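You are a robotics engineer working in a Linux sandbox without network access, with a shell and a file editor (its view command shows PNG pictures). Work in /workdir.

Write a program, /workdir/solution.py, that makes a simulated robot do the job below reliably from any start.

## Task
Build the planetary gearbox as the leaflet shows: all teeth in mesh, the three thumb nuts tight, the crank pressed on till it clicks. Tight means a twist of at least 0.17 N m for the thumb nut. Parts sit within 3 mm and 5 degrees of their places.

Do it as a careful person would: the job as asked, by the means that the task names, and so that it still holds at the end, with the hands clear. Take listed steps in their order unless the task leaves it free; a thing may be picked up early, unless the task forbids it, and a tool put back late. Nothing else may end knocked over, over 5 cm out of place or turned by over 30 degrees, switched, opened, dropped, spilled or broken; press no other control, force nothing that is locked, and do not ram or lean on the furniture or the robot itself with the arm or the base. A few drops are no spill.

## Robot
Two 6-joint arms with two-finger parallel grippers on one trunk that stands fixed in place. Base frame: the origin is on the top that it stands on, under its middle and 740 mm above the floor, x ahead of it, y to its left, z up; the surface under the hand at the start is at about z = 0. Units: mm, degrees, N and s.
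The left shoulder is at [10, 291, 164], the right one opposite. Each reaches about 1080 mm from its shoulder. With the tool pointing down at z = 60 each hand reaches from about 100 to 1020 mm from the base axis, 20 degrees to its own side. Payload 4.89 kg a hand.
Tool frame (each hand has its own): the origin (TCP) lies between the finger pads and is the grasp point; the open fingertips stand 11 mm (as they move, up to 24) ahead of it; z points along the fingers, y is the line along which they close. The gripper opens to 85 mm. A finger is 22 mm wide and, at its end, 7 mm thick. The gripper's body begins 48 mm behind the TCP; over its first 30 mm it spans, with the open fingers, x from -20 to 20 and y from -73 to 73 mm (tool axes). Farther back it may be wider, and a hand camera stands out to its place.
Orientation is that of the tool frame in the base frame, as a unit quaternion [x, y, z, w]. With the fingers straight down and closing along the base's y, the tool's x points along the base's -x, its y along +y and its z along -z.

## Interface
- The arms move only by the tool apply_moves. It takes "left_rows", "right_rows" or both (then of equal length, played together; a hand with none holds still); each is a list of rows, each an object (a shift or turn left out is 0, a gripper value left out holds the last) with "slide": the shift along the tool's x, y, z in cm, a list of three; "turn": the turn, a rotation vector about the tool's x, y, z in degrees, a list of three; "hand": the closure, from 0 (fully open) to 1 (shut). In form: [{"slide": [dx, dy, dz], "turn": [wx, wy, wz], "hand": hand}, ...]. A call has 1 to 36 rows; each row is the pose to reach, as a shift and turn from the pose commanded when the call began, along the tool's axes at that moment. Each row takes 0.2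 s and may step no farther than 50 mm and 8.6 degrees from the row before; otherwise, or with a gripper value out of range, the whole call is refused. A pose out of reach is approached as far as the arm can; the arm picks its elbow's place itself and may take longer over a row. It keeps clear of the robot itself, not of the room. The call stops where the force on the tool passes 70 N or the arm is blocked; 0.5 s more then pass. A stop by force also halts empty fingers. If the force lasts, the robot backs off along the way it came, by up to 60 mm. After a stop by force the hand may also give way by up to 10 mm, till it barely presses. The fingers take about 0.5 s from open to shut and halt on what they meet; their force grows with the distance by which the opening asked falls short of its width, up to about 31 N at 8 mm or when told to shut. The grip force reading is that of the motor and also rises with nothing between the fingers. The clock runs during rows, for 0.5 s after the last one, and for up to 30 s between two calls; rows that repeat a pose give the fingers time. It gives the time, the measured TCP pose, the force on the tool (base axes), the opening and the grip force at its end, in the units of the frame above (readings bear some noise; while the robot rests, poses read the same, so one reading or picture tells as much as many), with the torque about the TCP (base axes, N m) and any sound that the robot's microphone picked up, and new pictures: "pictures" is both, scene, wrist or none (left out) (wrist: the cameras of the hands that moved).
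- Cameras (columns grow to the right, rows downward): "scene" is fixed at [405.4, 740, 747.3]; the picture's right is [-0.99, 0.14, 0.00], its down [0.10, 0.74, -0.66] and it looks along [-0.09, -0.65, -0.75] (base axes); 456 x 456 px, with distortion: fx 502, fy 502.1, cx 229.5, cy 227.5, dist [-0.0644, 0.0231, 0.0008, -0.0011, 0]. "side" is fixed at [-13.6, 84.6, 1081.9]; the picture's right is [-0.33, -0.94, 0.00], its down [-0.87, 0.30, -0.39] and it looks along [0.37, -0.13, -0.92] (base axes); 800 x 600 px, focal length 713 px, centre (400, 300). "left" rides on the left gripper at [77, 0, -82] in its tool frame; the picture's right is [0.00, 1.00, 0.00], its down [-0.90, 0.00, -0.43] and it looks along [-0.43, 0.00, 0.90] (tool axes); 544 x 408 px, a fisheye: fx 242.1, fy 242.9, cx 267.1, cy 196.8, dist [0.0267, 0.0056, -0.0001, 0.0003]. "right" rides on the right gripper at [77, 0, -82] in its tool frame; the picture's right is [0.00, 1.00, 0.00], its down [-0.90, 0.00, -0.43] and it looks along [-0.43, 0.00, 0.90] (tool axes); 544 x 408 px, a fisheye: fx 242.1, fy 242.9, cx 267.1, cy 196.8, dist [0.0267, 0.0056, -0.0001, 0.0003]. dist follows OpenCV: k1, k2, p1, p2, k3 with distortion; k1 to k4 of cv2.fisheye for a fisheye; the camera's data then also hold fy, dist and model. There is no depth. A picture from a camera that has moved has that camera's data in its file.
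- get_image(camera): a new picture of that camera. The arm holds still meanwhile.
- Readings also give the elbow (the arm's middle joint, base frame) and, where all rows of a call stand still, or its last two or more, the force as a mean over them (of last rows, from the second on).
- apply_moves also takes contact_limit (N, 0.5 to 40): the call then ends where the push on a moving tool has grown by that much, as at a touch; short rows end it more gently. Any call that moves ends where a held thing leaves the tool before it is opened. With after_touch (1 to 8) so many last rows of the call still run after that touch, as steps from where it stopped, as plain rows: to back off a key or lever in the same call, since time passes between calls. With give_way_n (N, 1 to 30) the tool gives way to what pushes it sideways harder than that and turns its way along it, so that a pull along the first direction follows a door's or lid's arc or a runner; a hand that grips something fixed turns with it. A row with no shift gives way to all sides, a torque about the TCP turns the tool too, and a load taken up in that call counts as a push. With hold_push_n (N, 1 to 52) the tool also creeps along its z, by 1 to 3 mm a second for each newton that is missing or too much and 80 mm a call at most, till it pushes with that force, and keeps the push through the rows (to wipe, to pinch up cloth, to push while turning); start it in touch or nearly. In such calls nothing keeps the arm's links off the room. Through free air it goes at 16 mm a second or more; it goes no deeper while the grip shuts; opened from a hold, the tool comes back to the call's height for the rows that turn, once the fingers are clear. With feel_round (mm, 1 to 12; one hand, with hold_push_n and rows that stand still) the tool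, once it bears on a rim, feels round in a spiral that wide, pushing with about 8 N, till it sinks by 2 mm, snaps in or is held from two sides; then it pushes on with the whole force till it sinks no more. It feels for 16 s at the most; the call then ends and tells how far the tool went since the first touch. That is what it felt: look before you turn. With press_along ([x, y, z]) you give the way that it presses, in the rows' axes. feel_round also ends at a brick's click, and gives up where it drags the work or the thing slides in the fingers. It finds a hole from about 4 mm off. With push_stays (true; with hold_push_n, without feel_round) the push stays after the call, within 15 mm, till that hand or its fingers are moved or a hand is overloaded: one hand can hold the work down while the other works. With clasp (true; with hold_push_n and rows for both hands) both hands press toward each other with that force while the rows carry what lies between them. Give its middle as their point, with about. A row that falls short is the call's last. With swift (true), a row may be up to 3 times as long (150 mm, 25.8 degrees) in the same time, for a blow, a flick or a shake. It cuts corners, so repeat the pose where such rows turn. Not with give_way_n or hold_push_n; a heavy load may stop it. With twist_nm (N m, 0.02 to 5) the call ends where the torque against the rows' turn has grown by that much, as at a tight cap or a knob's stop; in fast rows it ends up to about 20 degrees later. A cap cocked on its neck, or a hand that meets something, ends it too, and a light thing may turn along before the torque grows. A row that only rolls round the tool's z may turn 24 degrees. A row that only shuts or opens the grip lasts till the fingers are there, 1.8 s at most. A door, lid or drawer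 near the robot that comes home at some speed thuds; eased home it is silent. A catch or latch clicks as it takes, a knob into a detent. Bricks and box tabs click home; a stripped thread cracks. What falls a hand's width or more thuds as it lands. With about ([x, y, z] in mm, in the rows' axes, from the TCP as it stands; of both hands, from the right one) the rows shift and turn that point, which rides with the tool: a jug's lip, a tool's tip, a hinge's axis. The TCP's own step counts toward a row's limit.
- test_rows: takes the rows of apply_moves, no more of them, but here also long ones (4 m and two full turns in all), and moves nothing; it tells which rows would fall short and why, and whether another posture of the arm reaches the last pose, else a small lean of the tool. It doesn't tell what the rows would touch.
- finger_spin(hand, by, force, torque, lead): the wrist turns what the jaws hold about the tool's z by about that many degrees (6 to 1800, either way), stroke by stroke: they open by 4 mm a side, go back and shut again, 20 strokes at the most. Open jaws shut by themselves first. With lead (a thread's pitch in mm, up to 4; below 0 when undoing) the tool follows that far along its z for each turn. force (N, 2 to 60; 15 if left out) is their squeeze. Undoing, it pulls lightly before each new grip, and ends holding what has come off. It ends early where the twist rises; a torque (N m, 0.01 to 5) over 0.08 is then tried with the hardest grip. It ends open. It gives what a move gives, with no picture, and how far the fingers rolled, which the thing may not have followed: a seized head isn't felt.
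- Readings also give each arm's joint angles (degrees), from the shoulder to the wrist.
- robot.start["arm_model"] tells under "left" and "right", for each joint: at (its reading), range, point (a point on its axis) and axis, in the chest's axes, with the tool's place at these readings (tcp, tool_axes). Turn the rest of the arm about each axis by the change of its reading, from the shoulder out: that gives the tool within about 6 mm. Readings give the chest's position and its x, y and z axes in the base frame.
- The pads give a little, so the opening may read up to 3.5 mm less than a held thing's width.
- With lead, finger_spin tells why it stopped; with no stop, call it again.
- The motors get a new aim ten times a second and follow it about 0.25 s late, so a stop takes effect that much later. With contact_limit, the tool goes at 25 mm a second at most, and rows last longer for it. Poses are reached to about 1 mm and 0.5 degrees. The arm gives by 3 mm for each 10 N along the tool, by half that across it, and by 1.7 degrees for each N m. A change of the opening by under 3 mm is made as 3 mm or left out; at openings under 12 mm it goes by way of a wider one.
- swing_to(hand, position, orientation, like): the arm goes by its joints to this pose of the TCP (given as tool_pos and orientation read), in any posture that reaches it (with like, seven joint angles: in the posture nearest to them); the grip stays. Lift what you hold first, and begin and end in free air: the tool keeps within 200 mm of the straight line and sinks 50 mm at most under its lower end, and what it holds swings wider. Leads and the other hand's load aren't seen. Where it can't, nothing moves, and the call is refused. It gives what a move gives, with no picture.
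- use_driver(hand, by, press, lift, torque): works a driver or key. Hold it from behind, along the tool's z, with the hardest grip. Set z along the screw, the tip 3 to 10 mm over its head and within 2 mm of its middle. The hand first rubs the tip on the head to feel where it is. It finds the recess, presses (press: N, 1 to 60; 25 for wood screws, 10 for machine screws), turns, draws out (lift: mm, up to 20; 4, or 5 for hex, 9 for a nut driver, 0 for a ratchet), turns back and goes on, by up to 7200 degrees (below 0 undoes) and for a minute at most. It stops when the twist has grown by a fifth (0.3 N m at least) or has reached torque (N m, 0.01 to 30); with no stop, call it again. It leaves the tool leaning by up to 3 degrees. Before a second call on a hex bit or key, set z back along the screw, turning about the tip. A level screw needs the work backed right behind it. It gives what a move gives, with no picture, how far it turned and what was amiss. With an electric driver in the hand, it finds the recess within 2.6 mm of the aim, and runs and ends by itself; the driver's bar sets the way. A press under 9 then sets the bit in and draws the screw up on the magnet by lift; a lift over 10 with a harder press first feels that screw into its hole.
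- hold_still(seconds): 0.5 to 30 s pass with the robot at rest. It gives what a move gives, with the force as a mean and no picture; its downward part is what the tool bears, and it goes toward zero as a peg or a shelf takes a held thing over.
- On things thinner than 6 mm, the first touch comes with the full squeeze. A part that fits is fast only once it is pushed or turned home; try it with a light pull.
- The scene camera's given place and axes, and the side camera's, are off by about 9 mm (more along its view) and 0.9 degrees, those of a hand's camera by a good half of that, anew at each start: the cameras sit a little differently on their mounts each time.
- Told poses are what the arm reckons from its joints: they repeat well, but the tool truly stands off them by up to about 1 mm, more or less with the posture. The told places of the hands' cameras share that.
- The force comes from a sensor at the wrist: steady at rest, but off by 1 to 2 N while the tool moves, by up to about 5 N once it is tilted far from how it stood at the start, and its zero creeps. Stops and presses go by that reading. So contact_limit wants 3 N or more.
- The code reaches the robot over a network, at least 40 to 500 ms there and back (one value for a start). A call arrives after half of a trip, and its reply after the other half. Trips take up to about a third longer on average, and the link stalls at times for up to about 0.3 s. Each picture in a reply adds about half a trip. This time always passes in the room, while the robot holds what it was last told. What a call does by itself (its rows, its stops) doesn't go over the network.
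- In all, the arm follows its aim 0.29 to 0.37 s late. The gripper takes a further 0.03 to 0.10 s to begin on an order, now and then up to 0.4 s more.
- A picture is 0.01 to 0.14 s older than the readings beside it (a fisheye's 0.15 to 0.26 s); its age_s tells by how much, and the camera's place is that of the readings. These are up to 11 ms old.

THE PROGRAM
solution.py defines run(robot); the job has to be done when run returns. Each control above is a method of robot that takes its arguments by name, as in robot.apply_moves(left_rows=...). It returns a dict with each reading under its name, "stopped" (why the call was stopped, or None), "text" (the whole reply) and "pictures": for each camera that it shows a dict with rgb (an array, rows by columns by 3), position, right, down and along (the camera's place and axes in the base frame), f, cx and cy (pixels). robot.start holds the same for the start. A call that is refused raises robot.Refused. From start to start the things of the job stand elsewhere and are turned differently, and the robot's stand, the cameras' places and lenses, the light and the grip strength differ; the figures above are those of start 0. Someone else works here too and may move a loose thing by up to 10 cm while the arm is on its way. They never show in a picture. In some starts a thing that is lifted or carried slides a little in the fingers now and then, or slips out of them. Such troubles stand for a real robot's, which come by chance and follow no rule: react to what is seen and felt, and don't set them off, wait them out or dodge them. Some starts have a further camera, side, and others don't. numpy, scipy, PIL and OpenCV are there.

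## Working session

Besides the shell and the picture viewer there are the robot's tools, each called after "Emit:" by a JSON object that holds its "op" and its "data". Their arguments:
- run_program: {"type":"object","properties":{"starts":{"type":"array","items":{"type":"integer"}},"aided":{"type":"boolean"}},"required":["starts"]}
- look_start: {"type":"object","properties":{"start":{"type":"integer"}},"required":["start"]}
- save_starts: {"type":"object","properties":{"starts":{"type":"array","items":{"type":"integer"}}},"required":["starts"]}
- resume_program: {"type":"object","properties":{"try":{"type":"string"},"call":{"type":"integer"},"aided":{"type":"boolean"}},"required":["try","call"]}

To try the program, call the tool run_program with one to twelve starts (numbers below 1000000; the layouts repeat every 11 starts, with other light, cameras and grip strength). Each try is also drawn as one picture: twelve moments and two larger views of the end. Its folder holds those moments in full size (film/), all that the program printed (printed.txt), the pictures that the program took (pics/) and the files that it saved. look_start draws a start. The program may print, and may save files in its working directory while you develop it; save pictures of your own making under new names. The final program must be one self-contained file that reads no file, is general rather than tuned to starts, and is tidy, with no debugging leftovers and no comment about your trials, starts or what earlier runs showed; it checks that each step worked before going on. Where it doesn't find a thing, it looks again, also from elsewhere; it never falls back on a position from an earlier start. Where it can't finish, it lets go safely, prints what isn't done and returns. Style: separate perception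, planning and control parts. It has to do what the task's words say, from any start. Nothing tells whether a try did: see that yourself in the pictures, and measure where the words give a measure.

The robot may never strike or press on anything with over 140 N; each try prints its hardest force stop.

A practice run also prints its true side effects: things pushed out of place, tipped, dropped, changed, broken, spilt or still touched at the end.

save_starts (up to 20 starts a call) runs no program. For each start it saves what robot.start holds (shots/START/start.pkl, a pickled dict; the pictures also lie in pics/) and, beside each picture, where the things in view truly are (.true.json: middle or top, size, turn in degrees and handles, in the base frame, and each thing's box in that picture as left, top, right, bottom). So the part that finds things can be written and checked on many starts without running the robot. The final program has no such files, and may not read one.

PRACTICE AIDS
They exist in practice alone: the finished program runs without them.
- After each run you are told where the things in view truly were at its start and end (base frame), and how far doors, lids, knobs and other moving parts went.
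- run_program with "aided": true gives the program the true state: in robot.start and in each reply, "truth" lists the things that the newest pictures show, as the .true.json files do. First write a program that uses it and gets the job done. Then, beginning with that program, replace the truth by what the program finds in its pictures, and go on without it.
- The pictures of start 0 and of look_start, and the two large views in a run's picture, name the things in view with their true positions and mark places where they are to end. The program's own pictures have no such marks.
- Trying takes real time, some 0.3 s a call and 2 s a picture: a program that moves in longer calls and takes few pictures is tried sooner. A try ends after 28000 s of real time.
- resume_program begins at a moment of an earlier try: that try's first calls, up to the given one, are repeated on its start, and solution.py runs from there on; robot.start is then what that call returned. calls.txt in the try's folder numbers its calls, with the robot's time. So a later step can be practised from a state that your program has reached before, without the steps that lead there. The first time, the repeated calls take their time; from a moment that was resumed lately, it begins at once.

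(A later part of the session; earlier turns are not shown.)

```bash
cd /workdir && sed -n 1901,2369p solution.py
```

```text
        return Setback(f'the {arm.hand} arm has no clear path')

    def park(self, arm):
        if np.linalg.norm((arm.aim - self.parking(arm))[:3, 3]) > 20.0:
            self.go(arm, self.parking(arm))

    def use(self, hand):
        """Parks the other arm and returns this one."""
        self.park(self.other(self.arms[hand]))
        return self.arms[hand]

    def look(self, arm):
        return arm.look(np.vstack([arm.chain.balls(arm.joints)[0], self.links(self.other(arm), self.other(arm).aim)]))

    def look_at(self, arm, point, yaw, distance, slant=5.0):
        viewpoints = self.room(arm).viewpoints(point, yaw, distance, arm.opening, self.load, slant)
        path = next(filter(None, (self.route(arm, tool) for tool in itertools.islice(viewpoints, 6))), None)
        if path is None:
            raise self.stuck(arm)
        arm.travel(path)
        return self.look(arm)

    def arm_near(self, point):
        """The arm that is out already, unless the point lies well over on the other side."""
        out = max(self.arms.values(), key=lambda arm: flat_distance(arm.aim[:3, 3], self.parking(arm)[:3, 3]))
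        return self.use((out if point[1] * out.chain.side > -150.0 else self.other(out)).hand)

    # ---- Taking stock --------------------------------------------------------------------------------

    def survey(self):
        """Pictures of the whole table, taken from above everything."""
        views = []
        for arm in self.arms.values():
            if self.scene is not None:
                self.park(arm)
            arm.rise_to(SURVEY_HEIGHT)
        for arm in self.arms.values():
            arm.travel(sweep(arm.chain, arm.aim, self.parking(arm)) or line(arm.aim, self.parking(arm)), 85.0)
        for arm in self.arms.values():
            for x, y, lean in SURVEY_STOPS:
                arm.travel(sweep(arm.chain, arm.aim, tool_down((x, y * arm.chain.side, SURVEY_HEIGHT), 0.0, lean)))
                views.append(self.look(arm))
            arm.travel(sweep(arm.chain, arm.aim, self.parking(arm)))
        return views

    def look_round(self, place, distance):
        """Pictures of a place from above and from two sides. If they show the gearbox, it is followed in them."""
        arm = self.arm_near(place)
        yaw = tool_yaw(arm.aim)
        views = [self.look_at(arm, place, yaw + turn, distance, slant) for turn, slant in ((0, 5), (90, 28), (-90, 28))]
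        if flat_distance(place, self.scene.base[:3, 3]) < 100.0 and not self.scene.track(views):
            self.find_gearbox(arm)
        return views

    def look_round_base(self, arm):
        return [self.look_at(arm, self.scene.base[:3, 3] + aside * heading(yaw + 90.0), yaw, distance, slant)
                for yaw, aside, distance, slant in BASE_VIEWS]

    def calibrate_camera(self, arm):
        """Calibrates a hand's camera on the bare base, and measures the base with it."""
        views = self.look_round_base(arm)
        align(arm.mount, views)
        plate = calibrate(arm.mount, views, self.scene.base)
        studs = locate_studs(plate.pose, views)
        if min(plate.support, studs.support) < 0.55:
            arm.mount.correction = np.eye(4)
            raise Setback(f'the {arm.hand} camera could not be calibrated on the base')
        self.scene.base = at_height(studs.pose, 0.0)

    def take_stock(self):
        """Finds the leaflet, the base and the parts, and calibrates both cameras."""
        views = self.survey()
        self.scene = Scene(locate_leaflet(views))
        found = self.scene.find(BASE, views)
        if not found:
            raise Setback('the base is nowhere to be seen')
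        self.scene.base = upright(*found[0][0].place[:2])
        for hand in HANDS:
            self.calibrate_camera(self.use(hand))
        self.scene.leaflet = leaflet_balls(locate_leaflet(views))
        self.scene.update(views, doubtful=False)
        self.calibrated = True

    def find_gearbox(self, arm):
        self.scene.find_gearbox(self.look_at(arm, self.scene.base[:3, 3], tool_yaw(arm.aim), 280.0))

    def track_gearbox(self, arm, views):
        """Returns whether the views show the gearbox where it was; if they do not, looks for it from higher up."""
        if self.scene.track(views, self.load):
            return True
        if not self.scene.mounted():
            raise Setback('the base is not where it was')
        self.find_gearbox(arm)
        return False

    def measure_base(self):
        """Finds the bare base and its studs anew."""
        arm = self.arm_near(self.scene.base[:3, 3])
        self.find_gearbox(arm)
        studs = locate_studs(self.scene.base, self.look_round_base(arm), self.scene.parts)
        if studs.support > 0.5:
            self.scene.base = at_height(studs.pose, 0.0)

    def examine(self, kind, place):
        """Makes out how a part lies that may have fallen over, and notes it if it is there."""
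        views = self.look_round(place, 165.0 + kind.solid.radius / 3)
        fit = locate_anywhere(kind, place, self.scene.known_to(views), self.scene.things())
        if fit is None:
            return
        part = Thing(kind, fit.pose)
        if is_seated(part, self.scene):
            part = Thing(kind, levelled(fit.pose, max(fit.pose[2, 3], SEAT_HEIGHTS[kind])), mounted=True)
        self.scene.parts.append(part)

    def search(self, kind):
        """Looks for a missing part: round where it was lost, round the gearbox, and then all over the table."""
        places = [self.scene.base[:3, 3], None]
        if self.lost_at is not None and flat_distance(self.lost_at, places[0]) > 60.0:
            places.insert(0, self.lost_at * (1, 1, 0))
        self.lost_at = None
        for place in places:
            views = self.survey() if place is None else self.look_round(place, 270.0)
            self.scene.update(views)
            spots = strange_spots(kind, self.scene.known_to(views), self.scene.hiding_places())
            while self.scene.missing(kind) > 0 and (spot := next(spots, None)) is not None:
                self.examine(kind, spot)
            if self.scene.missing(kind) <= 0:
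                return
        raise Setback(f'a {kind.name} is nowhere to be seen')

    # ---- Picking up and putting down -----------------------------------------------------------------

    def surroundings(self, part):
        """For each hand, what it has to keep clear of when it handles the part, and where it is now."""
        return ({hand: self.room(arm, part, True) for hand, arm in self.arms.items()},
                {hand: arm.aim for hand, arm in self.arms.items()})

    def plan(self, part):
        plan = plan_step(part, self.scene, *self.surroundings(part))
        if plan is None:
            part.doubtful = True
            raise Setback(f'there is no way to bring the {part.kind.name} to its seat')
        return plan

    def forget(self, part):
        self.lost_at = part.centre
        if part in self.scene.parts:
            self.scene.parts.remove(part)

    def lose(self, part):
        self.forget(part)
        return Setback(f'the {part.kind.name} is not where it was')

    def inspect(self, part):
        """Looks at the part from above, turned as the hand will take it. Returns the plan and the view."""
        plan = self.plan(part)
        for _ in range(3):
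            arm, yaw = self.use(plan.hand), tool_yaw(part.pose @ plan.grip.tool)
            view = self.look_at(arm, part.centre, yaw, 190.0 if part.kind in (RING, BRIDGE) else 165.0)
            fit = locate_again(part, view, self.scene.without(part))
            if fit.support < 0.5:
                raise self.lose(part)
            part.pose = fit.pose
            self.scene.update([view])
            plan = self.plan(part)
            if plan.hand == arm.hand and abs(wrap(tool_yaw(part.pose @ plan.grip.tool) - yaw)) < 35.0:
                break
        return plan, view

    def pick(self, part):
        """Takes the part up. Returns the plan for it."""
        plan, view = self.inspect(part)
        arm, grip = self.use(plan.hand), plan.grip
        self.go(arm, shifted(part.pose @ grip.tool, HOVER * UP), grip.opening)
        close = self.look(arm)
        others = self.scene.without(part)
        fit = refine([part.kind], part.pose, [view, close], (3, 3, 0.8, 0.01, 0.01, 3), others)
        still = refine([part.kind], fit.pose, [close], (0.5, 0.5, 0.3, 0.01, 0.01, 0.5), others, (2,))
        if min(fit.support, still.support) < 0.4:
            raise self.lose(part)
        part.pose = at_height(fit.pose, part.pose[2, 3])
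        tool, unladen = part.pose @ grip.tool, arm.burden
        arm.feel(tool, 6.0, 4.0)
        if arm.tool[2, 3] > tool[2, 3] + 2.0:
            raise self.lose(part)
        arm.shut()
        view = self.look(arm)
        in_tool = inverse(view.tool) @ part.pose
        in_tool = shifted(in_tool, (0.0, -(in_tool @ grip.tool)[1, 3], 0.0))     # the fingers have centred it
        seen = locate_in_hand(part.kind, in_tool, view, others)
        askew = plan.mounts and seen_apart(part.kind, in_tool, seen.pose, view) > 1.0 + self.tolerance
        if askew or not arm.holds(grip.width):
            arm.set_opening(grip.opening)
            part.doubtful = True
            raise Setback(f'the {part.kind.name} does not sit in the fingers as it should')
        if part.points[:, 2].min() > 5.0 and not self.comes_free(arm, unladen):
            arm.set_opening(grip.opening)
            self.forget(part)
            raise Setback(f'the {part.kind.name} is held fast by something')
        self.scene.parts.remove(part)
        places = [part.pose] if plan.mounts else [plan.goal, part.pose]
        self.load = Load(arm, part.kind, grip, in_tool, seen.pose, places)
        arm.rise_to(tool[2, 3] + HOVER)
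        return plan

    @staticmethod
    def comes_free(arm, unladen):
        """Lifts a gripped part a little, and sets it back if that takes more than its own weight."""
        start = arm.aim
        arm.travel(line(start, shifted(start, 6.0 * UP), 3.0))
        if arm.burden - unladen < 3.0:
            return True
        arm.travel(line(arm.aim, start, 3.0))
        return False

    def check_load(self, view):
        """Makes sure that the part still sits in the fingers as it did."""
        load = self.load
        fit = locate_in_hand(load.kind, load.seen, view, self.scene.gearbox())
        apart = seen_apart(load.kind, load.seen, fit.pose, view)
        if not load.arm.holds(load.grip.width) or (fit.support > 0.55 and apart > self.tolerance):
            raise Setback(f'the {load.kind.name} has slid in the fingers')

    def put_down(self):
        """Sets the held part on the table by touch."""
        load, arm = self.load, self.load.arm
        place = load.places.pop(0) if len(load.places) > 1 else load.places[0]
        tool = load.tool_for(place)
        self.go(arm, shifted(tool, HOVER * UP))
        if arm.feel(shifted(tool, 6.0 * UP), 5.0, 4.0):
            arm.feel(shifted(tool, -6.0 * UP), 3.0, 0.8)
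        self.release(load.grip.width + 12.0, Thing(load.kind, place, doubtful=True))

    def release(self, opening, part):
        arm = self.load.arm
        arm.set_opening(opening)
        self.scene.parts.append(part)
        self.load = None
        arm.rise_to(max(arm.aim[2, 3] + HOVER, 110.0))

    # ---- Mounting ------------------------------------------------------------------------------------

    def line_up(self, plan):
        """Brings the part over its seat. Returns the seat."""
        load, arm = self.load, self.load.arm
        seat = partial(nearest_seat, load.kind, self.scene, plan.goal)
        for _ in range(3):
            sight = at_height(seat(), max(20.0, plan.goal[2, 3]))[:3, 3]
            views = [self.look_at(arm, sight, tool_yaw(load.tool_for(seat())), 165.0)]
            self.check_load(views[0])
            if self.track_gearbox(arm, views):
                self.go(arm, load.tool_for(at_height(seat(), OVER_GEARBOX)))
                views.append(self.look(arm))
                self.check_load(views[1])
                if self.track_gearbox(arm, views):
                    return seat()
        raise Setback('the gearbox cannot be made out')

    def lower(self, seat):
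        """Lets the part down by touch. Returns the pose in which it sits."""
        load, arm, fitting = self.load, self.load.arm, FITTINGS[self.load.kind]

        def sinks(slack):
            arm.feel(shifted(arm.aim, (fitting.rest - 3.0 - load.height) * UP), 5.0, 1.0)
            return load.height < fitting.rest + slack

        def on_teeth():
            return load.kind in (PLANET, SUN) and abs(load.height - MESH_HEIGHT) < 2.5

        def on_rim():
            return not on_teeth() and (fitting.centred or load.height < fitting.entry - 1.2)

        place = at_height(seat, fitting.entry + 3.0)
        for x, y, turn in fitting.tries:
            arm.feel(load.tool_for(upright(*(place[:3, 3] + (x, y, 0.0)), yaw_of(seat) + turn)), 5.0, 4.0)
            if sinks(fitting.slack) or (on_rim() and sinks(4.5 if arm.feel_round() else fitting.slack)):
                return upright(*seat[:2, 3], fitting.rest, yaw_of(seat) + turn)
            if on_teeth():
                self.lift(load.height + 3.0)
                place = arm.aim @ load.pose
                continue
            self.lift(fitting.entry + 3.0)
            if load.kind in (PLANET, SUN):
                break
        raise Setback(f'the {load.kind.name} does not go down onto its seat')

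    def lift(self, height):
        """Sets the held part level, so that it does not jam, and draws it up till its underside is this high."""
        load, arm = self.load, self.load.arm
        here = arm.aim @ load.pose
        level, raised = (load.tool_for(levelled(here, z)) for z in (here[2, 3], height))
        arm.travel(line(arm.aim, level, turn_step=2.0) + line(level, raised, 6.0))

    def confirm(self, arm, part):
        """Checks from above that a mounted part is in its place. Returns how the picture shows it."""
        view = self.look(arm)
        if not self.track_gearbox(arm, [view]):
            raise Setback('the gearbox is not where it was')
        fit = refine([part.kind], part.pose, [view], (1.0, 1.0, 3, 0.01, 0.01, 4), self.scene.without(part))
        if fit.support < 0.3 or fit.pose[2, 3] > FITTINGS[part.kind].rest + 4.5:
            raise self.lose(part)
        return levelled(fit.pose, max(fit.pose[2, 3], SEAT_HEIGHTS[part.kind]))

    def mount(self, plan):
        """Puts the held part into the gearbox."""
        arm = self.load.arm
        part = Thing(self.load.kind, self.lower(self.line_up(plan)), mounted=True)
        if part.kind is NUT:
            arm.spin(360.0)
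        self.release(max(arm.opening, plan.grip.width + 7.0), part)
        self.confirm(arm, part)

    def work_on(self, kind):
        """Does the next thing that a part of this kind needs: finds it, sees how it lies, moves it or mounts it."""
        base = self.scene.base[:3, 3]
        part = min(self.scene.loose(kind), key=lambda part: flat_distance(part.centre, base), default=None)
        if part is None or (self.lost_at is not None and self.scene.missing(kind) > 0):
            self.search(kind)
        elif part.doubtful:
            self.forget(part)
            self.examine(kind, part.centre)
        else:
            if kind is RING and self.setbacks[self.progress]:
                self.measure_base()
            if kind is CRANK and part.standing:
                self.find_square()
            plan = self.pick(part)
            if plan.mounts:
                self.mount(plan)
            else:
                self.put_down()

    def find_square(self):
        """Finds how the square end of the sun's shaft is turned."""
        sun = self.scene.mounted(SUN)[0]
        end = transform(sun.pose, (SQUARE_FOOT + 5.0) * UP)
        arm = self.arm_near(end)
        views = [self.look_at(arm, end, yaw, 130.0, 29.0) for yaw in (-45.0, 45.0)]
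        if not self.track_gearbox(arm, views):
            raise Setback('the gearbox is not where it was')
        sun.pose = locate_square(sun.pose, views)

    # ---- Making fast ---------------------------------------------------------------------------------

    def hover_over(self, part):
        """Brings an empty hand over a mounted part and sees where that is. Returns the arm and the grip."""
        rooms, tools = self.surroundings(part)
        plan = plan_mounting(part.pose, seatings(part.kind, [part.pose], rooms), rooms, tools)
        if plan is None:
            raise Setback(f'no hand can get at the {part.kind.name}')
        arm = self.use(plan.hand)
        self.go(arm, shifted(part.pose @ plan.grip.tool, HOVER * UP), plan.grip.opening)
        part.pose = self.confirm(arm, part)
        return arm, plan.grip

    def tighten(self, nut):
        """Runs a nut down till it has the twist asked for and is seen to sit on the bridge."""
        tight = False
        for _ in range(6):
            arm, grip = self.hover_over(nut)
            if tight and nut.pose[2, 3] < SEAT_HEIGHTS[NUT] + 2.0:
                nut.fast = True
                return
            if not arm.feel(nut.pose @ grip.tool, 6.0, 4.0):
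                raise Setback('the fingers do not get round the thumb nut')
            tight = arm.spin(1080.0)
            arm.set_opening(grip.opening)
            arm.rise_to(arm.aim[2, 3] + HOVER)
        raise Setback('the thumb nut does not get tight')

    def press_home(self, crank):
        """Presses on the crank's hub with the shut fingers till it clicks."""
        arm, grip = self.hover_over(crank)
        arm.shut()
        top = at_height(crank.pose @ grip.tool, crank.pose[2, 3] + CRANK_HUB + fingertip_reach(0.0))
        arm.feel(shifted(top, 5.0 * UP), 5.0, 4.0)
        arm.feel(shifted(top, -4.0 * UP), 4.0, 1.5)
        clicked = any(arm.push(force) for force in CRANK_PUSHES)
        arm.rise_to(arm.aim[2, 3] + HOVER)
        if not clicked:
            raise Setback('the crank has not clicked')
        crank.fast = True
        self.confirm(arm, crank)

    # ---- The whole job -------------------------------------------------------------------------------

    @property
    def progress(self):
        """How many parts are mounted, and how many of them are fast."""
        mounted = self.scene.mounted() if self.calibrated else []
        return len(mounted), sum(part.fast for part in mounted)

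    @property
    def tolerance(self):
        """How far a held part may seem to have moved; more each time that this has been a reason to start again."""
        return 1.0 + 0.3 * self.setbacks[self.progress]

    def unfastened(self):
        return [part for part in self.scene.mounted() if part.kind in (NUT, CRANK) and not part.fast]

    def advance(self):
        """Takes the next step. Returns whether there was one left."""
        if not self.calibrated:
            self.take_stock()
        elif self.unfastened():
            part = self.unfastened()[0]
            (self.tighten if part.kind is NUT else self.press_home)(part)
        elif self.progress[0] < len(STEPS):
            self.work_on(STEPS[self.progress[0]])
        else:
            for arm in self.arms.values():
                self.park(arm)
            return False
        return True

    def recover(self):
        """Brings the hands up and empties them."""
        load = self.load
        if load is not None and not load.arm.holds(load.grip.width):
            self.lost_at, self.load = transform(load.arm.tool, load.points.mean(0)), None
            load.arm.set_opening(load.grip.width + 7.0)
        if self.load is not None:
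            load.arm.rise_to(load.arm.tool[2, 3] + OVER_GEARBOX - load.height)
            self.put_down()
        for arm in self.arms.values():
            with suppress(Setback):     # next to its own foot, an arm cannot always go straight up
                arm.rise_to(120.0)

    def build(self):
        """Takes step after step, and each again after a setback. Returns whether the gearbox is finished."""
        unsettled = False
        while self.setbacks[self.progress] < MOST_SETBACKS and self.rounds[self.progress] < MOST_ROUNDS:
            self.rounds[self.progress] += 1
            try:
                if unsettled:
                    self.recover()
                unsettled = False
                if not self.advance():
                    return True
            except TROUBLES as setback:
                print(f'Setback: {setback}.')
                self.setbacks[self.progress] += 1
                unsettled = True
        return False

    def give_up(self):
        """Lets go of what is held, gets the hands clear and tells what is left to do."""
        parkings = [partial(self.park, arm) for arm in self.arms.values() if self.scene]
        for action in (self.recover, self.let_go, *parkings):
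            with suppress(*TROUBLES):
                action()
        left = [f'mount a {kind.name}' for kind in STEPS[self.progress[0]:]]
        left += [f'make a {part.kind.name} fast' for part in self.unfastened()] if self.calibrated else []
        print('Not done:', ', '.join(left) or 'get the hands clear')

    def let_go(self):
        """Sets a held part down right where it is."""
        if self.load is not None:
            arm = self.load.arm
            arm.feel(shifted(arm.aim, -(self.load.height + 5.0) * UP), 4.0, 3.0)
            self.release(self.load.grip.opening, Thing(self.load.kind, arm.tool @ self.load.pose))


def run(robot):
    job = Job(robot)
    if job.build():
        print('The gearbox is built.')
    else:
        job.give_up()
```

Emit:
{"op": "run_program", "data": {"starts": [192,193,194,195,196,197,198,199,200,201,202]}}

```text
start 192: the program ran to its end; ended at 2097 s after 867 calls; force stops 0; side effects: none; picture: runs/030_start192/film.png
truly, at the start (base frame, mm): gearbox base middle [386.0, -71.0, 29.0], turned 122.0 degrees; ring gear middle [351.0, 331.0, 10.0], turned -91.0 degrees; planet carrier middle [103.0, 177.0, 14.0], turned -132.0 degrees; planet gear middle [464.0, 391.0, 12.0], turned 165.0 degrees; planet gear middle [468.0, 205.0, 12.0], turned -173.0 degrees; planet gear middle [221.0, 463.0, 12.0], turned 58.0 degrees; sun gear middle [411.0, 134.0, 26.0], turned -35.0 degrees; spacer middle [195.0, -263.0, 8.0], turned 12.0 degrees; spacer middle [249.0, 222.0, 8.0], turned 19.0 degrees; spacer middle [250.0, -191.0, 8.0], turned -93.0 degrees; bearing bridge middle [404.0, -318.0, 7.0], turned -79.0 degrees; thumb nut middle [227.0, -55.0, 7.0], turned -50.0 degrees; thumb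 nut middle [160.0, -28.0, 7.0], turned -167.0 degrees; thumb nut middle [234.0, 113.0, 7.0], turned 171.0 degrees; crank middle [140.0, -207.0, 10.0], turned 28.0 degrees; gearbox leaflet middle [634.0, 70.0, 133.0], turned -90.0 degrees
truly, at the end (base frame, mm): gearbox base middle [385.0, -73.0, 29.0], turned 121.0 degrees; ring gear middle [391.0, -77.0, 20.0], turned -119.0 degrees; planet carrier middle [377.0, -69.0, 24.0], turned -120.0 degrees; planet gear middle [354.0, -56.0, 30.0], turned 154.0 degrees; planet gear middle [416.0, -56.0, 30.0], turned -178.0 degrees; planet gear middle [385.0, -109.0, 30.0], turned 35.0 degrees; sun gear middle [385.0, -73.0, 44.0], turned -20.0 degrees; spacer middle [445.0, -107.0, 37.0], turned 9.0 degrees; spacer middle [384.0, -4.0, 37.0], turned 48.0 degrees; spacer middle [325.0, -109.0, 37.0], turned -95.0 degrees; bearing bridge middle [400.0, -82.0, 52.0], turned -119.0 degrees; thumb nut middle [326.0, -109.0, 56.0], turned 6.0 degrees; thumb nut middle [384.0, -4.0, 56.0], turned -49.0 degrees; thumb nut middle [445.0, -107.0, 56.0], turned 140.0 degrees; crank middle [401.0, -79.0, 78.0], turned -20.0 degrees
Setback: the ring gear has slid in the fingers.
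Setback: a part slipped out of the left hand.
Setback: the planet gear does not sit in the fingers as it should.
Setback: a part slipped out of the right hand.
Setback: a part slipped out of the right hand.
Setback: a part slipped out of the right hand.
The gearbox is built.

start 193: the program ran to its end; ended at 1409 s after 497 calls; force stops 0; side effects: none; picture: runs/030_start193/film.png
truly, at the start (base frame, mm): gearbox base middle [276.0, 0.0, 29.0], turned -79.0 degrees; ring gear middle [329.0, 190.0, 10.0], turned -91.0 degrees; planet carrier middle [543.0, 327.0, 14.0], turned -92.0 degrees; planet gear middle [447.0, 141.0, 12.0], turned 99.0 degrees; planet gear middle [490.0, 408.0, 12.0], turned 177.0 degrees; planet gear middle [206.0, 167.0, 12.0], turned 3.0 degrees; sun gear middle [139.0, 118.0, 26.0], turned 171.0 degrees; spacer middle [429.0, -234.0, 8.0], turned -4.0 degrees; spacer middle [244.0, -127.0, 8.0], turned 141.0 degrees; spacer middle [120.0, -139.0, 8.0], turned -7.0 degrees; bearing bridge middle [381.0, -357.0, 7.0], turned -72.0 degrees; thumb nut middle [313.0, -169.0, 7.0], turned -113.0 degrees; thumb nut middle [449.0, -45.0, 7.0], turned -118.0 degrees; thumb nut middle [401.0, -140.0, 7.0], turned 125.0 degrees; crank middle [245.0, -285.0, 10.0], turned -121.0 degrees; gearbox leaflet middle [616.0, 10.0, 133.0], turned -83.0 degrees
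truly, at the end (base frame, mm): gearbox base middle [274.0, 5.0, 29.0], turned -86.0 degrees; ring gear middle [281.0, 5.0, 20.0], turned -86.0 degrees; planet carrier middle [265.0, 4.0, 24.0], turned -81.0 degrees; planet gear middle [297.0, -22.0, 30.0], turned 85.0 degrees; planet gear middle [239.0, 0.0, 30.0], turned 175.0 degrees; planet gear middle [287.0, 38.0, 30.0], turned -4.0 degrees; sun gear middle [274.0, 5.0, 44.0], turned 157.0 degrees; spacer middle [343.0, 10.0, 37.0], turned -6.0 degrees; spacer middle [244.0, -57.0, 37.0], turned 135.0 degrees; spacer middle [235.0, 62.0, 37.0], turned -14.0 degrees; bearing bridge middle [291.0, 6.0, 52.0], turned -86.0 degrees; thumb nut middle [244.0, -57.0, 56.0], turned -122.0 degrees; thumb nut middle [343.0, 10.0, 56.0], turned -149.0 degrees; thumb nut middle [235.0, 62.0, 56.0], turned 145.0 degrees; crank middle [268.0, -11.0, 78.0], turned -114.0 degrees
The gearbox is built.

start 194: the program ran to its end; ended at 1568 s after 587 calls; force stops 0; side effects: none; picture: runs/030_start194/film.png
truly, at the start (base frame, mm): gearbox base middle [225.0, -78.0, 29.0], turned 25.0 degrees; ring gear middle [372.0, 151.0, 10.0], turned -88.0 degrees; planet carrier middle [551.0, 256.0, 14.0], turned 153.0 degrees; planet gear middle [505.0, 367.0, 12.0], turned 150.0 degrees; planet gear middle [386.0, -117.0, 12.0], turned 95.0 degrees; planet gear middle [359.0, 294.0, 12.0], turned -78.0 degrees; sun gear middle [201.0, 250.0, 26.0], turned 30.0 degrees; spacer middle [348.0, -300.0, 8.0], turned 71.0 degrees; spacer middle [228.0, -330.0, 8.0], turned -178.0 degrees; spacer middle [220.0, -385.0, 8.0], turned 20.0 degrees; bearing bridge middle [437.0, -422.0, 7.0], turned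 123.0 degrees; thumb nut middle [438.0, -235.0, 7.0], turned 154.0 degrees; thumb nut middle [388.0, -36.0, 7.0], turned -105.0 degrees; thumb nut middle [292.0, -402.0, 7.0], turned 51.0 degrees; crank middle [178.0, -294.0, 10.0], turned 93.0 degrees; gearbox leaflet middle [640.0, -109.0, 133.0], turned -90.0 degrees
truly, at the end (base frame, mm): gearbox base middle [226.0, -81.0, 29.0], turned 23.0 degrees; ring gear middle [233.0, -82.0, 20.0], turned -96.0 degrees; planet carrier middle [232.0, -74.0, 24.0], turned 144.0 degrees; planet gear middle [191.0, -77.0, 30.0], turned 147.0 degrees; planet gear middle [241.0, -114.0, 30.0], turned 86.0 degrees; planet gear middle [248.0, -52.0, 30.0], turned -94.0 degrees; sun gear middle [226.0, -81.0, 44.0], turned 34.0 degrees; spacer middle [295.0, -89.0, 37.0], turned 67.0 degrees; spacer middle [186.0, -137.0, 37.0], turned -153.0 degrees; spacer middle [199.0, -18.0, 37.0], turned 48.0 degrees; bearing bridge middle [216.0, -95.0, 52.0], turned 144.0 degrees; thumb nut middle [185.0, -137.0, 56.0], turned 149.0 degrees; thumb nut middle [295.0, -89.0, 56.0], turned -100.0 degrees; thumb nut middle [199.0, -18.0, 56.0], turned 144.0 degrees; crank middle [240.0, -71.0, 78.0], turned 35.0 degrees
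The gearbox is built.

start 195: the program ran to its end; ended at 1600 s after 555 calls; force stops 0; side effects: none; picture: runs/030_start195/film.png
truly, at the start (base frame, mm): gearbox base middle [187.0, 119.0, 29.0], turned -88.0 degrees; ring gear middle [392.0, 294.0, 10.0], turned -75.0 degrees; planet carrier middle [205.0, 545.0, 14.0], turned 133.0 degrees; planet gear middle [439.0, 52.0, 12.0], turned 41.0 degrees; planet gear middle [449.0, 478.0, 12.0], turned -171.0 degrees; planet gear middle [326.0, 461.0, 12.0], turned 98.0 degrees; sun gear middle [260.0, 338.0, 26.0], turned -138.0 degrees; spacer middle [411.0, -87.0, 8.0], turned -14.0 degrees; spacer middle [302.0, 13.0, 8.0], turned 68.0 degrees; spacer middle [155.0, -38.0, 8.0], turned -28.0 degrees; bearing bridge middle [161.0, -145.0, 7.0], turned 91.0 degrees; thumb nut middle [379.0, -302.0, 7.0], turned -18.0 degrees; thumb nut middle [331.0, -192.0, 7.0], turned -106.0 degrees; thumb nut middle [305.0, -271.0, 7.0], turned 13.0 degrees; crank middle [351.0, -58.0, 10.0], turned 15.0 degrees; gearbox leaflet middle [629.0, 43.0, 133.0], turned -91.0 degrees
truly, at the end (base frame, mm): gearbox base middle [189.0, 117.0, 29.0], turned -91.0 degrees; ring gear middle [196.0, 117.0, 20.0], turned -91.0 degrees; planet carrier middle [194.0, 124.0, 24.0], turned 149.0 degrees; planet gear middle [207.0, 85.0, 30.0], turned 27.0 degrees; planet gear middle [154.0, 117.0, 30.0], turned 175.0 degrees; planet gear middle [207.0, 147.0, 30.0], turned 87.0 degrees; sun gear middle [189.0, 116.0, 44.0], turned -131.0 degrees; spacer middle [156.0, 177.0, 37.0], turned -18.0 degrees; spacer middle [258.0, 115.0, 37.0], turned 65.0 degrees; bearing bridge middle [180.0,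 101.0, 52.0], turned 149.0 degrees; thumb nut middle [156.0, 177.0, 56.0], turned -25.0 degrees; thumb nut middle [153.0, 58.0, 56.0], turned -138.0 degrees; thumb nut middle [258.0, 115.0, 56.0], turned 35.0 degrees; crank middle [200.0, 129.0, 78.0], turned 49.0 degrees
The gearbox is built.

start 196: the program ran to its end; ended at 1509 s after 598 calls; force stops 0; side effects: none; picture: runs/030_start196/film.png
truly, at the start (base frame, mm): gearbox base middle [278.0, -46.0, 29.0], turned 165.0 degrees; ring gear middle [375.0, 218.0, 10.0], turned 84.0 degrees; planet carrier middle [72.0, 113.0, 14.0], turned -92.0 degrees; planet gear middle [560.0, 214.0, 12.0], turned 147.0 degrees; planet gear middle [452.0, 43.0, 12.0], turned -157.0 degrees; planet gear middle [468.0, 431.0, 12.0], turned 29.0 degrees; sun gear middle [213.0, 246.0, 26.0], turned -85.0 degrees; spacer middle [105.0, -118.0, 8.0], turned 13.0 degrees; spacer middle [226.0, -338.0, 8.0], turned 45.0 degrees; spacer middle [453.0, -147.0, 8.0], turned 0.0 degrees; bearing bridge middle [434.0, -409.0, 7.0], turned 178.0 degrees; thumb nut middle [177.0, -406.0, 7.0], turned -92.0 degrees; thumb nut middle [272.0, -190.0, 7.0], turned 95.0 degrees; thumb nut middle [220.0, -215.0, 7.0], turned -77.0 degrees; crank middle [306.0, -298.0, 10.0], turned -62.0 degrees; gearbox leaflet middle [611.0, -48.0, 133.0], turned -95.0 degrees
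truly, at the end (base frame, mm): gearbox base middle [276.0, -49.0, 29.0], turned 162.0 degrees; ring gear middle [272.0, -45.0, 20.0], turned 42.0 degrees; planet carrier middle [268.0, -51.0, 24.0], turned -78.0 degrees; planet gear middle [301.0, -76.0, 30.0], turned 162.0 degrees; planet gear middle [288.0, -15.0, 30.0], turned -167.0 degrees; planet gear middle [242.0, -57.0, 30.0], turned 15.0 degrees; sun gear middle [277.0, -49.0, 44.0], turned -96.0 degrees; spacer middle [256.0, -115.0, 37.0], turned 9.0 degrees; spacer middle [231.0, 2.0, 37.0], turned 72.0 degrees; spacer middle [344.0, -35.0, 37.0], turned -4.0 degrees; bearing bridge middle [272.0, -66.0, 52.0], turned 162.0 degrees; thumb nut middle [230.0, 2.0, 56.0], turned -78.0 degrees; thumb nut middle [255.0, -115.0, 56.0], turned 157.0 degrees; thumb nut middle [344.0, -35.0, 56.0], turned -111.0 degrees; crank middle [294.0, -51.0, 78.0], turned -6.0 degrees
The gearbox is built.

start 197: the program ran to its end; ended at 1591 s after 611 calls; force stops 0; side effects: none; picture: runs/030_start197/film.png
truly, at the start (base frame, mm): gearbox base middle [245.0, -60.0, 29.0], turned 0.0 degrees; ring gear middle [181.0, 174.0, 10.0], turned 74.0 degrees; planet carrier middle [502.0, 414.0, 14.0], turned 119.0 degrees; planet gear middle [403.0, -90.0, 12.0], turned 169.0 degrees; planet gear middle [419.0, 136.0, 12.0], turned -122.0 degrees; planet gear middle [395.0, 330.0, 12.0], turned 26.0 degrees; sun gear middle [318.0, 319.0, 26.0], turned 125.0 degrees; spacer middle [404.0, 2.0, 8.0], turned -87.0 degrees; spacer middle [193.0, -356.0, 8.0], turned 127.0 degrees; spacer middle [281.0, -255.0, 8.0], turned -144.0 degrees; bearing bridge middle [421.0, -250.0, 7.0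], turned -99.0 degrees; thumb nut middle [498.0, -130.0, 7.0], turned -134.0 degrees; thumb nut middle [244.0, -346.0, 7.0], turned 9.0 degrees; thumb nut middle [419.0, -366.0, 7.0], turned -13.0 degrees; gearbox leaflet middle [634.0, -30.0, 133.0], turned -90.0 degrees; quadcopter leaflet middle [856.0, -30.0, 133.0], turned 90.0 degrees
truly, at the end (base frame, mm): gearbox base middle [242.0, -62.0, 29.0], turned -2.0 degrees; ring gear middle [237.0, -65.0, 20.0], turned 119.0 degrees; planet carrier middle [250.0, -57.0, 24.0], turned 119.0 degrees; planet gear middle [274.0, -44.0, 30.0], turned -152.0 degrees; planet gear middle [211.0, -43.0, 30.0], turned -122.0 degrees; planet gear middle [242.0, -97.0, 30.0], turned 28.0 degrees; sun gear middle [243.0, -62.0, 44.0], turned 135.0 degrees; spacer middle [301.0, -98.0, 37.0], turned -90.0 degrees; spacer middle [245.0, 7.0, 37.0], turned 126.0 degrees; spacer middle [181.0, -95.0, 37.0], turned -145.0 degrees; bearing bridge middle [257.0, -71.0, 52.0], turned -121.0 degrees; thumb nut middle [301.0, -98.0, 56.0], turned -81.0 degrees; thumb nut middle [182.0, -95.0, 56.0], turned 70.0 degrees; thumb nut middle [244.0, 7.0, 56.0], turned -47.0 degrees; crank middle [255.0, -50.0, 78.0], turned 44.0 degrees
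Setback: the planet gear has slid in the fingers.
Setback: the sun gear has slid in the fingers.
The gearbox is built.

start 198: the program ran to its end; ended at 1575 s after 570 calls; force stops 0; side effects: none; picture: runs/030_start198/film.png
truly, at the start (base frame, mm): gearbox base middle [270.0, -40.0, 29.0], turned -129.0 degrees; ring gear middle [228.0, 211.0, 10.0], turned -87.0 degrees; planet carrier middle [278.0, 391.0, 14.0], turned 121.0 degrees; planet gear middle [364.0, 120.0, 12.0], turned 125.0 degrees; planet gear middle [458.0, -52.0, 12.0], turned 120.0 degrees; planet gear middle [425.0, 222.0, 12.0], turned -76.0 degrees; sun gear middle [483.0, 331.0, 26.0], turned 122.0 degrees; spacer middle [277.0, -308.0, 8.0], turned -152.0 degrees; spacer middle [439.0, -453.0, 8.0], turned -97.0 degrees; spacer middle [230.0, -285.0, 8.0], turned -114.0 degrees; bearing bridge middle [374.0, -323.0, 7.0], turned 96.0 degrees; thumb nut middle [457.0, 53.0, 7.0], turned 112.0 degrees; thumb nut middle [235.0, -406.0, 7.0], turned 118.0 degrees; thumb nut middle [453.0, -155.0, 7.0], turned -26.0 degrees; crank middle [197.0, -214.0, 10.0], turned -153.0 degrees; gearbox leaflet middle [624.0, -52.0, 133.0], turned -86.0 degrees
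truly, at the end (base frame, mm): gearbox base middle [270.0, -42.0, 29.0], turned -130.0 degrees; ring gear middle [276.0, -46.0, 20.0], turned -130.0 degrees; planet carrier middle [279.0, -39.0, 24.0], turned 110.0 degrees; planet gear middle [304.0, -30.0, 30.0], turned 112.0 degrees; planet gear middle [264.0, -77.0, 30.0], turned 111.0 degrees; planet gear middle [243.0, -19.0, 30.0], turned -69.0 degrees; sun gear middle [271.0, -42.0, 44.0], turned 124.0 degrees; spacer middle [205.0, -65.0, 37.0], turned -122.0 degrees; spacer middle [283.0, 26.0, 37.0], turned -97.0 degrees; spacer middle [324.0, -87.0, 37.0], turned -84.0 degrees; bearing bridge middle [254.0, -48.0, 52.0], turned 110.0 degrees; thumb nut middle [282.0, 26.0, 56.0], turned 79.0 degrees; thumb nut middle [205.0, -66.0, 56.0], turned -149.0 degrees; thumb nut middle [323.0, -87.0, 56.0], turned -21.0 degrees; crank middle [280.0, -56.0, 78.0], turned -56.0 degrees
The gearbox is built.

start 199: the program ran to its end; ended at 1558 s after 524 calls; force stops 0; side effects: none; picture: runs/030_start199/film.png
truly, at the start (base frame, mm): gearbox base middle [297.0, 93.0, 29.0], turned -81.0 degrees; ring gear middle [318.0, 296.0, 10.0], turned -87.0 degrees; planet carrier middle [259.0, 439.0, 14.0], turned -177.0 degrees; planet gear middle [443.0, 202.0, 12.0], turned -74.0 degrees; planet gear middle [397.0, 573.0, 12.0], turned -151.0 degrees; planet gear middle [474.0, 449.0, 12.0], turned -26.0 degrees; sun gear middle [97.0, 139.0, 26.0], turned -119.0 degrees; spacer middle [168.0, 9.0, 8.0], turned -35.0 degrees; spacer middle [193.0, -33.0, 8.0], turned -40.0 degrees; spacer middle [205.0, -280.0, 8.0], turned -159.0 degrees; bearing bridge middle [395.0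, -122.0, 7.0], turned 23.0 degrees; thumb nut middle [241.0, -171.0, 7.0], turned 52.0 degrees; thumb nut middle [349.0, -310.0, 7.0], turned -73.0 degrees; thumb nut middle [464.0, 138.0, 7.0], turned -150.0 degrees; crank middle [380.0, -391.0, 10.0], turned 157.0 degrees; gearbox leaflet middle [634.0, 70.0, 133.0], turned -90.0 degrees
truly, at the end (base frame, mm): gearbox base middle [298.0, 94.0, 29.0], turned -82.0 degrees; ring gear middle [305.0, 95.0, 20.0], turned -82.0 degrees; planet carrier middle [302.0, 102.0, 24.0], turned 156.0 degrees; planet gear middle [313.0, 126.0, 30.0], turned -78.0 degrees; planet gear middle [263.0, 90.0, 30.0], turned -138.0 degrees; planet gear middle [320.0, 65.0, 30.0], turned -18.0 degrees; sun gear middle [298.0, 94.0, 44.0], turned -134.0 degrees; spacer middle [272.0, 30.0, 37.0], turned -36.0 degrees; spacer middle [256.0, 148.0, 37.0], turned -41.0 degrees; spacer middle [366.0, 103.0, 37.0], turned -131.0 degrees; bearing bridge middle [288.0, 107.0, 52.0], turned 38.0 degrees; thumb nut middle [272.0, 30.0, 56.0], turned 86.0 degrees; thumb nut middle [256.0, 148.0, 56.0], turned 44.0 degrees; thumb nut middle [366.0, 103.0, 56.0], turned 176.0 degrees; crank middle [310.0, 107.0, 78.0], turned 47.0 degrees
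The gearbox is built.

start 200: the program ran to its end; ended at 1901 s after 704 calls; force stops 0; side effects: none; picture: runs/030_start200/film.png
truly, at the start (base frame, mm): gearbox base middle [286.0, 29.0, 29.0], turned 96.0 degrees; ring gear middle [229.0, 219.0, 10.0], turned 94.0 degrees; planet carrier middle [395.0, 258.0, 14.0], turned 64.0 degrees; planet gear middle [239.0, 347.0, 12.0], turned -83.0 degrees; planet gear middle [382.0, -108.0, 12.0], turned -96.0 degrees; planet gear middle [87.0, 159.0, 12.0], turned 147.0 degrees; sun gear middle [360.0, 459.0, 26.0], turned -45.0 degrees; spacer middle [334.0, -128.0, 8.0], turned 94.0 degrees; spacer middle [432.0, 37.0, 8.0], turned 136.0 degrees; spacer middle [228.0, -397.0, 8.0], turned -13.0 degrees; bearing bridge middle [306.0, -238.0, 7.0], turned 89.0 degrees; thumb nut middle [123.0, -194.0, 7.0], turned -144.0 degrees; thumb nut middle [441.0, 136.0, 7.0], turned -61.0 degrees; thumb nut middle [152.0, 16.0, 7.0], turned -47.0 degrees; crank middle [452.0, -340.0, 10.0], turned -29.0 degrees; gearbox leaflet middle [594.0, -2.0, 133.0], turned -90.0 degrees
truly, at the end (base frame, mm): gearbox base middle [274.0, 23.0, 29.0], turned 98.0 degrees; ring gear middle [268.0, 21.0, 20.0], turned 98.0 degrees; planet carrier middle [283.0, 24.0, 24.0], turned 99.0 degrees; planet gear middle [261.0, -10.0, 30.0], turned -82.0 degrees; planet gear middle [310.0, 28.0, 30.0], turned -83.0 degrees; planet gear middle [252.0, 50.0, 30.0], turned 157.0 degrees; sun gear middle [274.0, 23.0, 44.0], turned -35.0 degrees; spacer middle [206.0, 13.0, 37.0], turned 96.0 degrees; spacer middle [316.0, -31.0, 37.0], turned 142.0 degrees; spacer middle [300.0, 87.0, 37.0], turned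 19.0 degrees; bearing bridge middle [256.0, 20.0, 52.0], turned 98.0 degrees; thumb nut middle [316.0, -32.0, 56.0], turned -91.0 degrees; thumb nut middle [300.0, 87.0, 56.0], turned -86.0 degrees; thumb nut middle [206.0, 14.0, 56.0], turned 49.0 degrees; crank middle [264.0, 9.0, 78.0], turned -125.0 degrees
Setback: the ring gear does not go down onto its seat.
Setback: the ring gear is not where it was.
Setback: the planet gear has slid in the fingers.
The gearbox is built.

start 201: the program ran to its end; ended at 1901 s after 777 calls; force stops 0; side effects: none; picture: runs/030_start201/film.png
truly, at the start (base frame, mm): gearbox base middle [315.0, -33.0, 29.0], turned -89.0 degrees; ring gear middle [137.0, 168.0, 10.0], turned 164.0 degrees; planet carrier middle [222.0, 475.0, 14.0], turned 86.0 degrees; planet gear middle [406.0, 149.0, 12.0], turned 2.0 degrees; planet gear middle [451.0, 79.0, 12.0], turned 80.0 degrees; planet gear middle [322.0, 253.0, 12.0], turned 174.0 degrees; sun gear middle [245.0, 322.0, 26.0], turned -156.0 degrees; spacer middle [473.0, -400.0, 8.0], turned -125.0 degrees; spacer middle [187.0, -13.0, 8.0], turned 15.0 degrees; spacer middle [464.0, -102.0, 8.0], turned -171.0 degrees; bearing bridge middle [380.0, -289.0, 7.0], turned -4.0 degrees; thumb nut middle [237.0, -280.0, 7.0], turned -30.0 degrees; thumb nut middle [104.0, -214.0, 7.0], turned -133.0 degrees; thumb nut middle [176.0, -157.0, 7.0], turned 162.0 degrees; crank middle [259.0, -421.0, 10.0], turned 150.0 degrees; gearbox leaflet middle [614.0, -36.0, 133.0], turned -90.0 degrees
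truly, at the end (base frame, mm): gearbox base middle [313.0, -33.0, 29.0], turned -91.0 degrees; ring gear middle [309.0, -39.0, 20.0], turned 149.0 degrees; planet carrier middle [317.0, -40.0, 24.0], turned 29.0 degrees; planet gear middle [277.0, -32.0, 30.0], turned 1.0 degrees; planet gear middle [331.0, -2.0, 30.0], turned 90.0 degrees; planet gear middle [330.0, -63.0, 30.0], turned 180.0 degrees; sun gear middle [313.0, -33.0, 44.0], turned -167.0 degrees; spacer middle [278.0, -92.0, 37.0], turned -129.0 degrees; spacer middle [279.0, 27.0, 37.0], turned 14.0 degrees; spacer middle [382.0, -34.0, 37.0], turned 169.0 degrees; bearing bridge middle [304.0, -17.0, 52.0], turned 30.0 degrees; thumb nut middle [279.0, 28.0, 56.0], turned -56.0 degrees; thumb nut middle [382.0, -33.0, 56.0], turned 29.0 degrees; thumb nut middle [278.0, -92.0, 56.0], turned 133.0 degrees; crank middle [330.0, -29.0, 78.0], turned 13.0 degrees
Setback: the thumb nut is not where it was.
Setback: a part slipped out of the right hand.
Setback: a part slipped out of the right hand.
Setback: a part slipped out of the right hand.
The gearbox is built.

start 202: the program ran to its end; ended at 1542 s after 600 calls; force stops 0; side effects: none; picture: runs/030_start202/film.png
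truly, at the start (base frame, mm): gearbox base middle [207.0, -31.0, 29.0], turned 177.0 degrees; ring gear middle [94.0, 180.0, 10.0], turned -42.0 degrees; planet carrier middle [182.0, 520.0, 14.0], turned -103.0 degrees; planet gear middle [375.0, -86.0, 12.0], turned 158.0 degrees; planet gear middle [385.0, 118.0, 12.0], turned -60.0 degrees; planet gear middle [490.0, 498.0, 12.0], turned -35.0 degrees; sun gear middle [200.0, 382.0, 26.0], turned -93.0 degrees; spacer middle [400.0, -28.0, 8.0], turned -3.0 degrees; spacer middle [421.0, -190.0, 8.0], turned -180.0 degrees; spacer middle [366.0, -253.0, 8.0], turned -128.0 degrees; bearing bridge middle [343.0, -357.0, 7.0], turned -92.0 degrees; thumb nut middle [216.0, -334.0, 7.0], turned 98.0 degrees; thumb nut middle [302.0, -154.0, 7.0], turned 158.0 degrees; thumb nut middle [195.0, -268.0, 7.0], turned -162.0 degrees; crank middle [294.0, -237.0, 10.0], turned -93.0 degrees; gearbox leaflet middle [571.0, 73.0, 133.0], turned -93.0 degrees
truly, at the end (base frame, mm): gearbox base middle [205.0, -33.0, 29.0], turned 175.0 degrees; ring gear middle [212.0, -31.0, 20.0], turned -64.0 degrees; planet carrier middle [197.0, -37.0, 24.0], turned -64.0 degrees; planet gear middle [235.0, -54.0, 30.0], turned 145.0 degrees; planet gear middle [208.0, 2.0, 30.0], turned -64.0 degrees; planet gear middle [173.0, -49.0, 30.0], turned -35.0 degrees; sun gear middle [205.0, -34.0, 44.0], turned -79.0 degrees; spacer middle [268.0, -4.0, 37.0], turned -4.0 degrees; spacer middle [200.0, -103.0, 37.0], turned 176.0 degrees; spacer middle [149.0, 5.0, 37.0], turned -134.0 degrees; bearing bridge middle [222.0, -26.0, 52.0], turned -65.0 degrees; thumb nut middle [148.0, 6.0, 56.0], turned -12.0 degrees; thumb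 nut middle [200.0, -102.0, 56.0], turned -173.0 degrees; thumb nut middle [268.0, -4.0, 56.0], turned -95.0 degrees; crank middle [189.0, -37.0, 78.0], turned -169.0 degrees
The gearbox is built.
```

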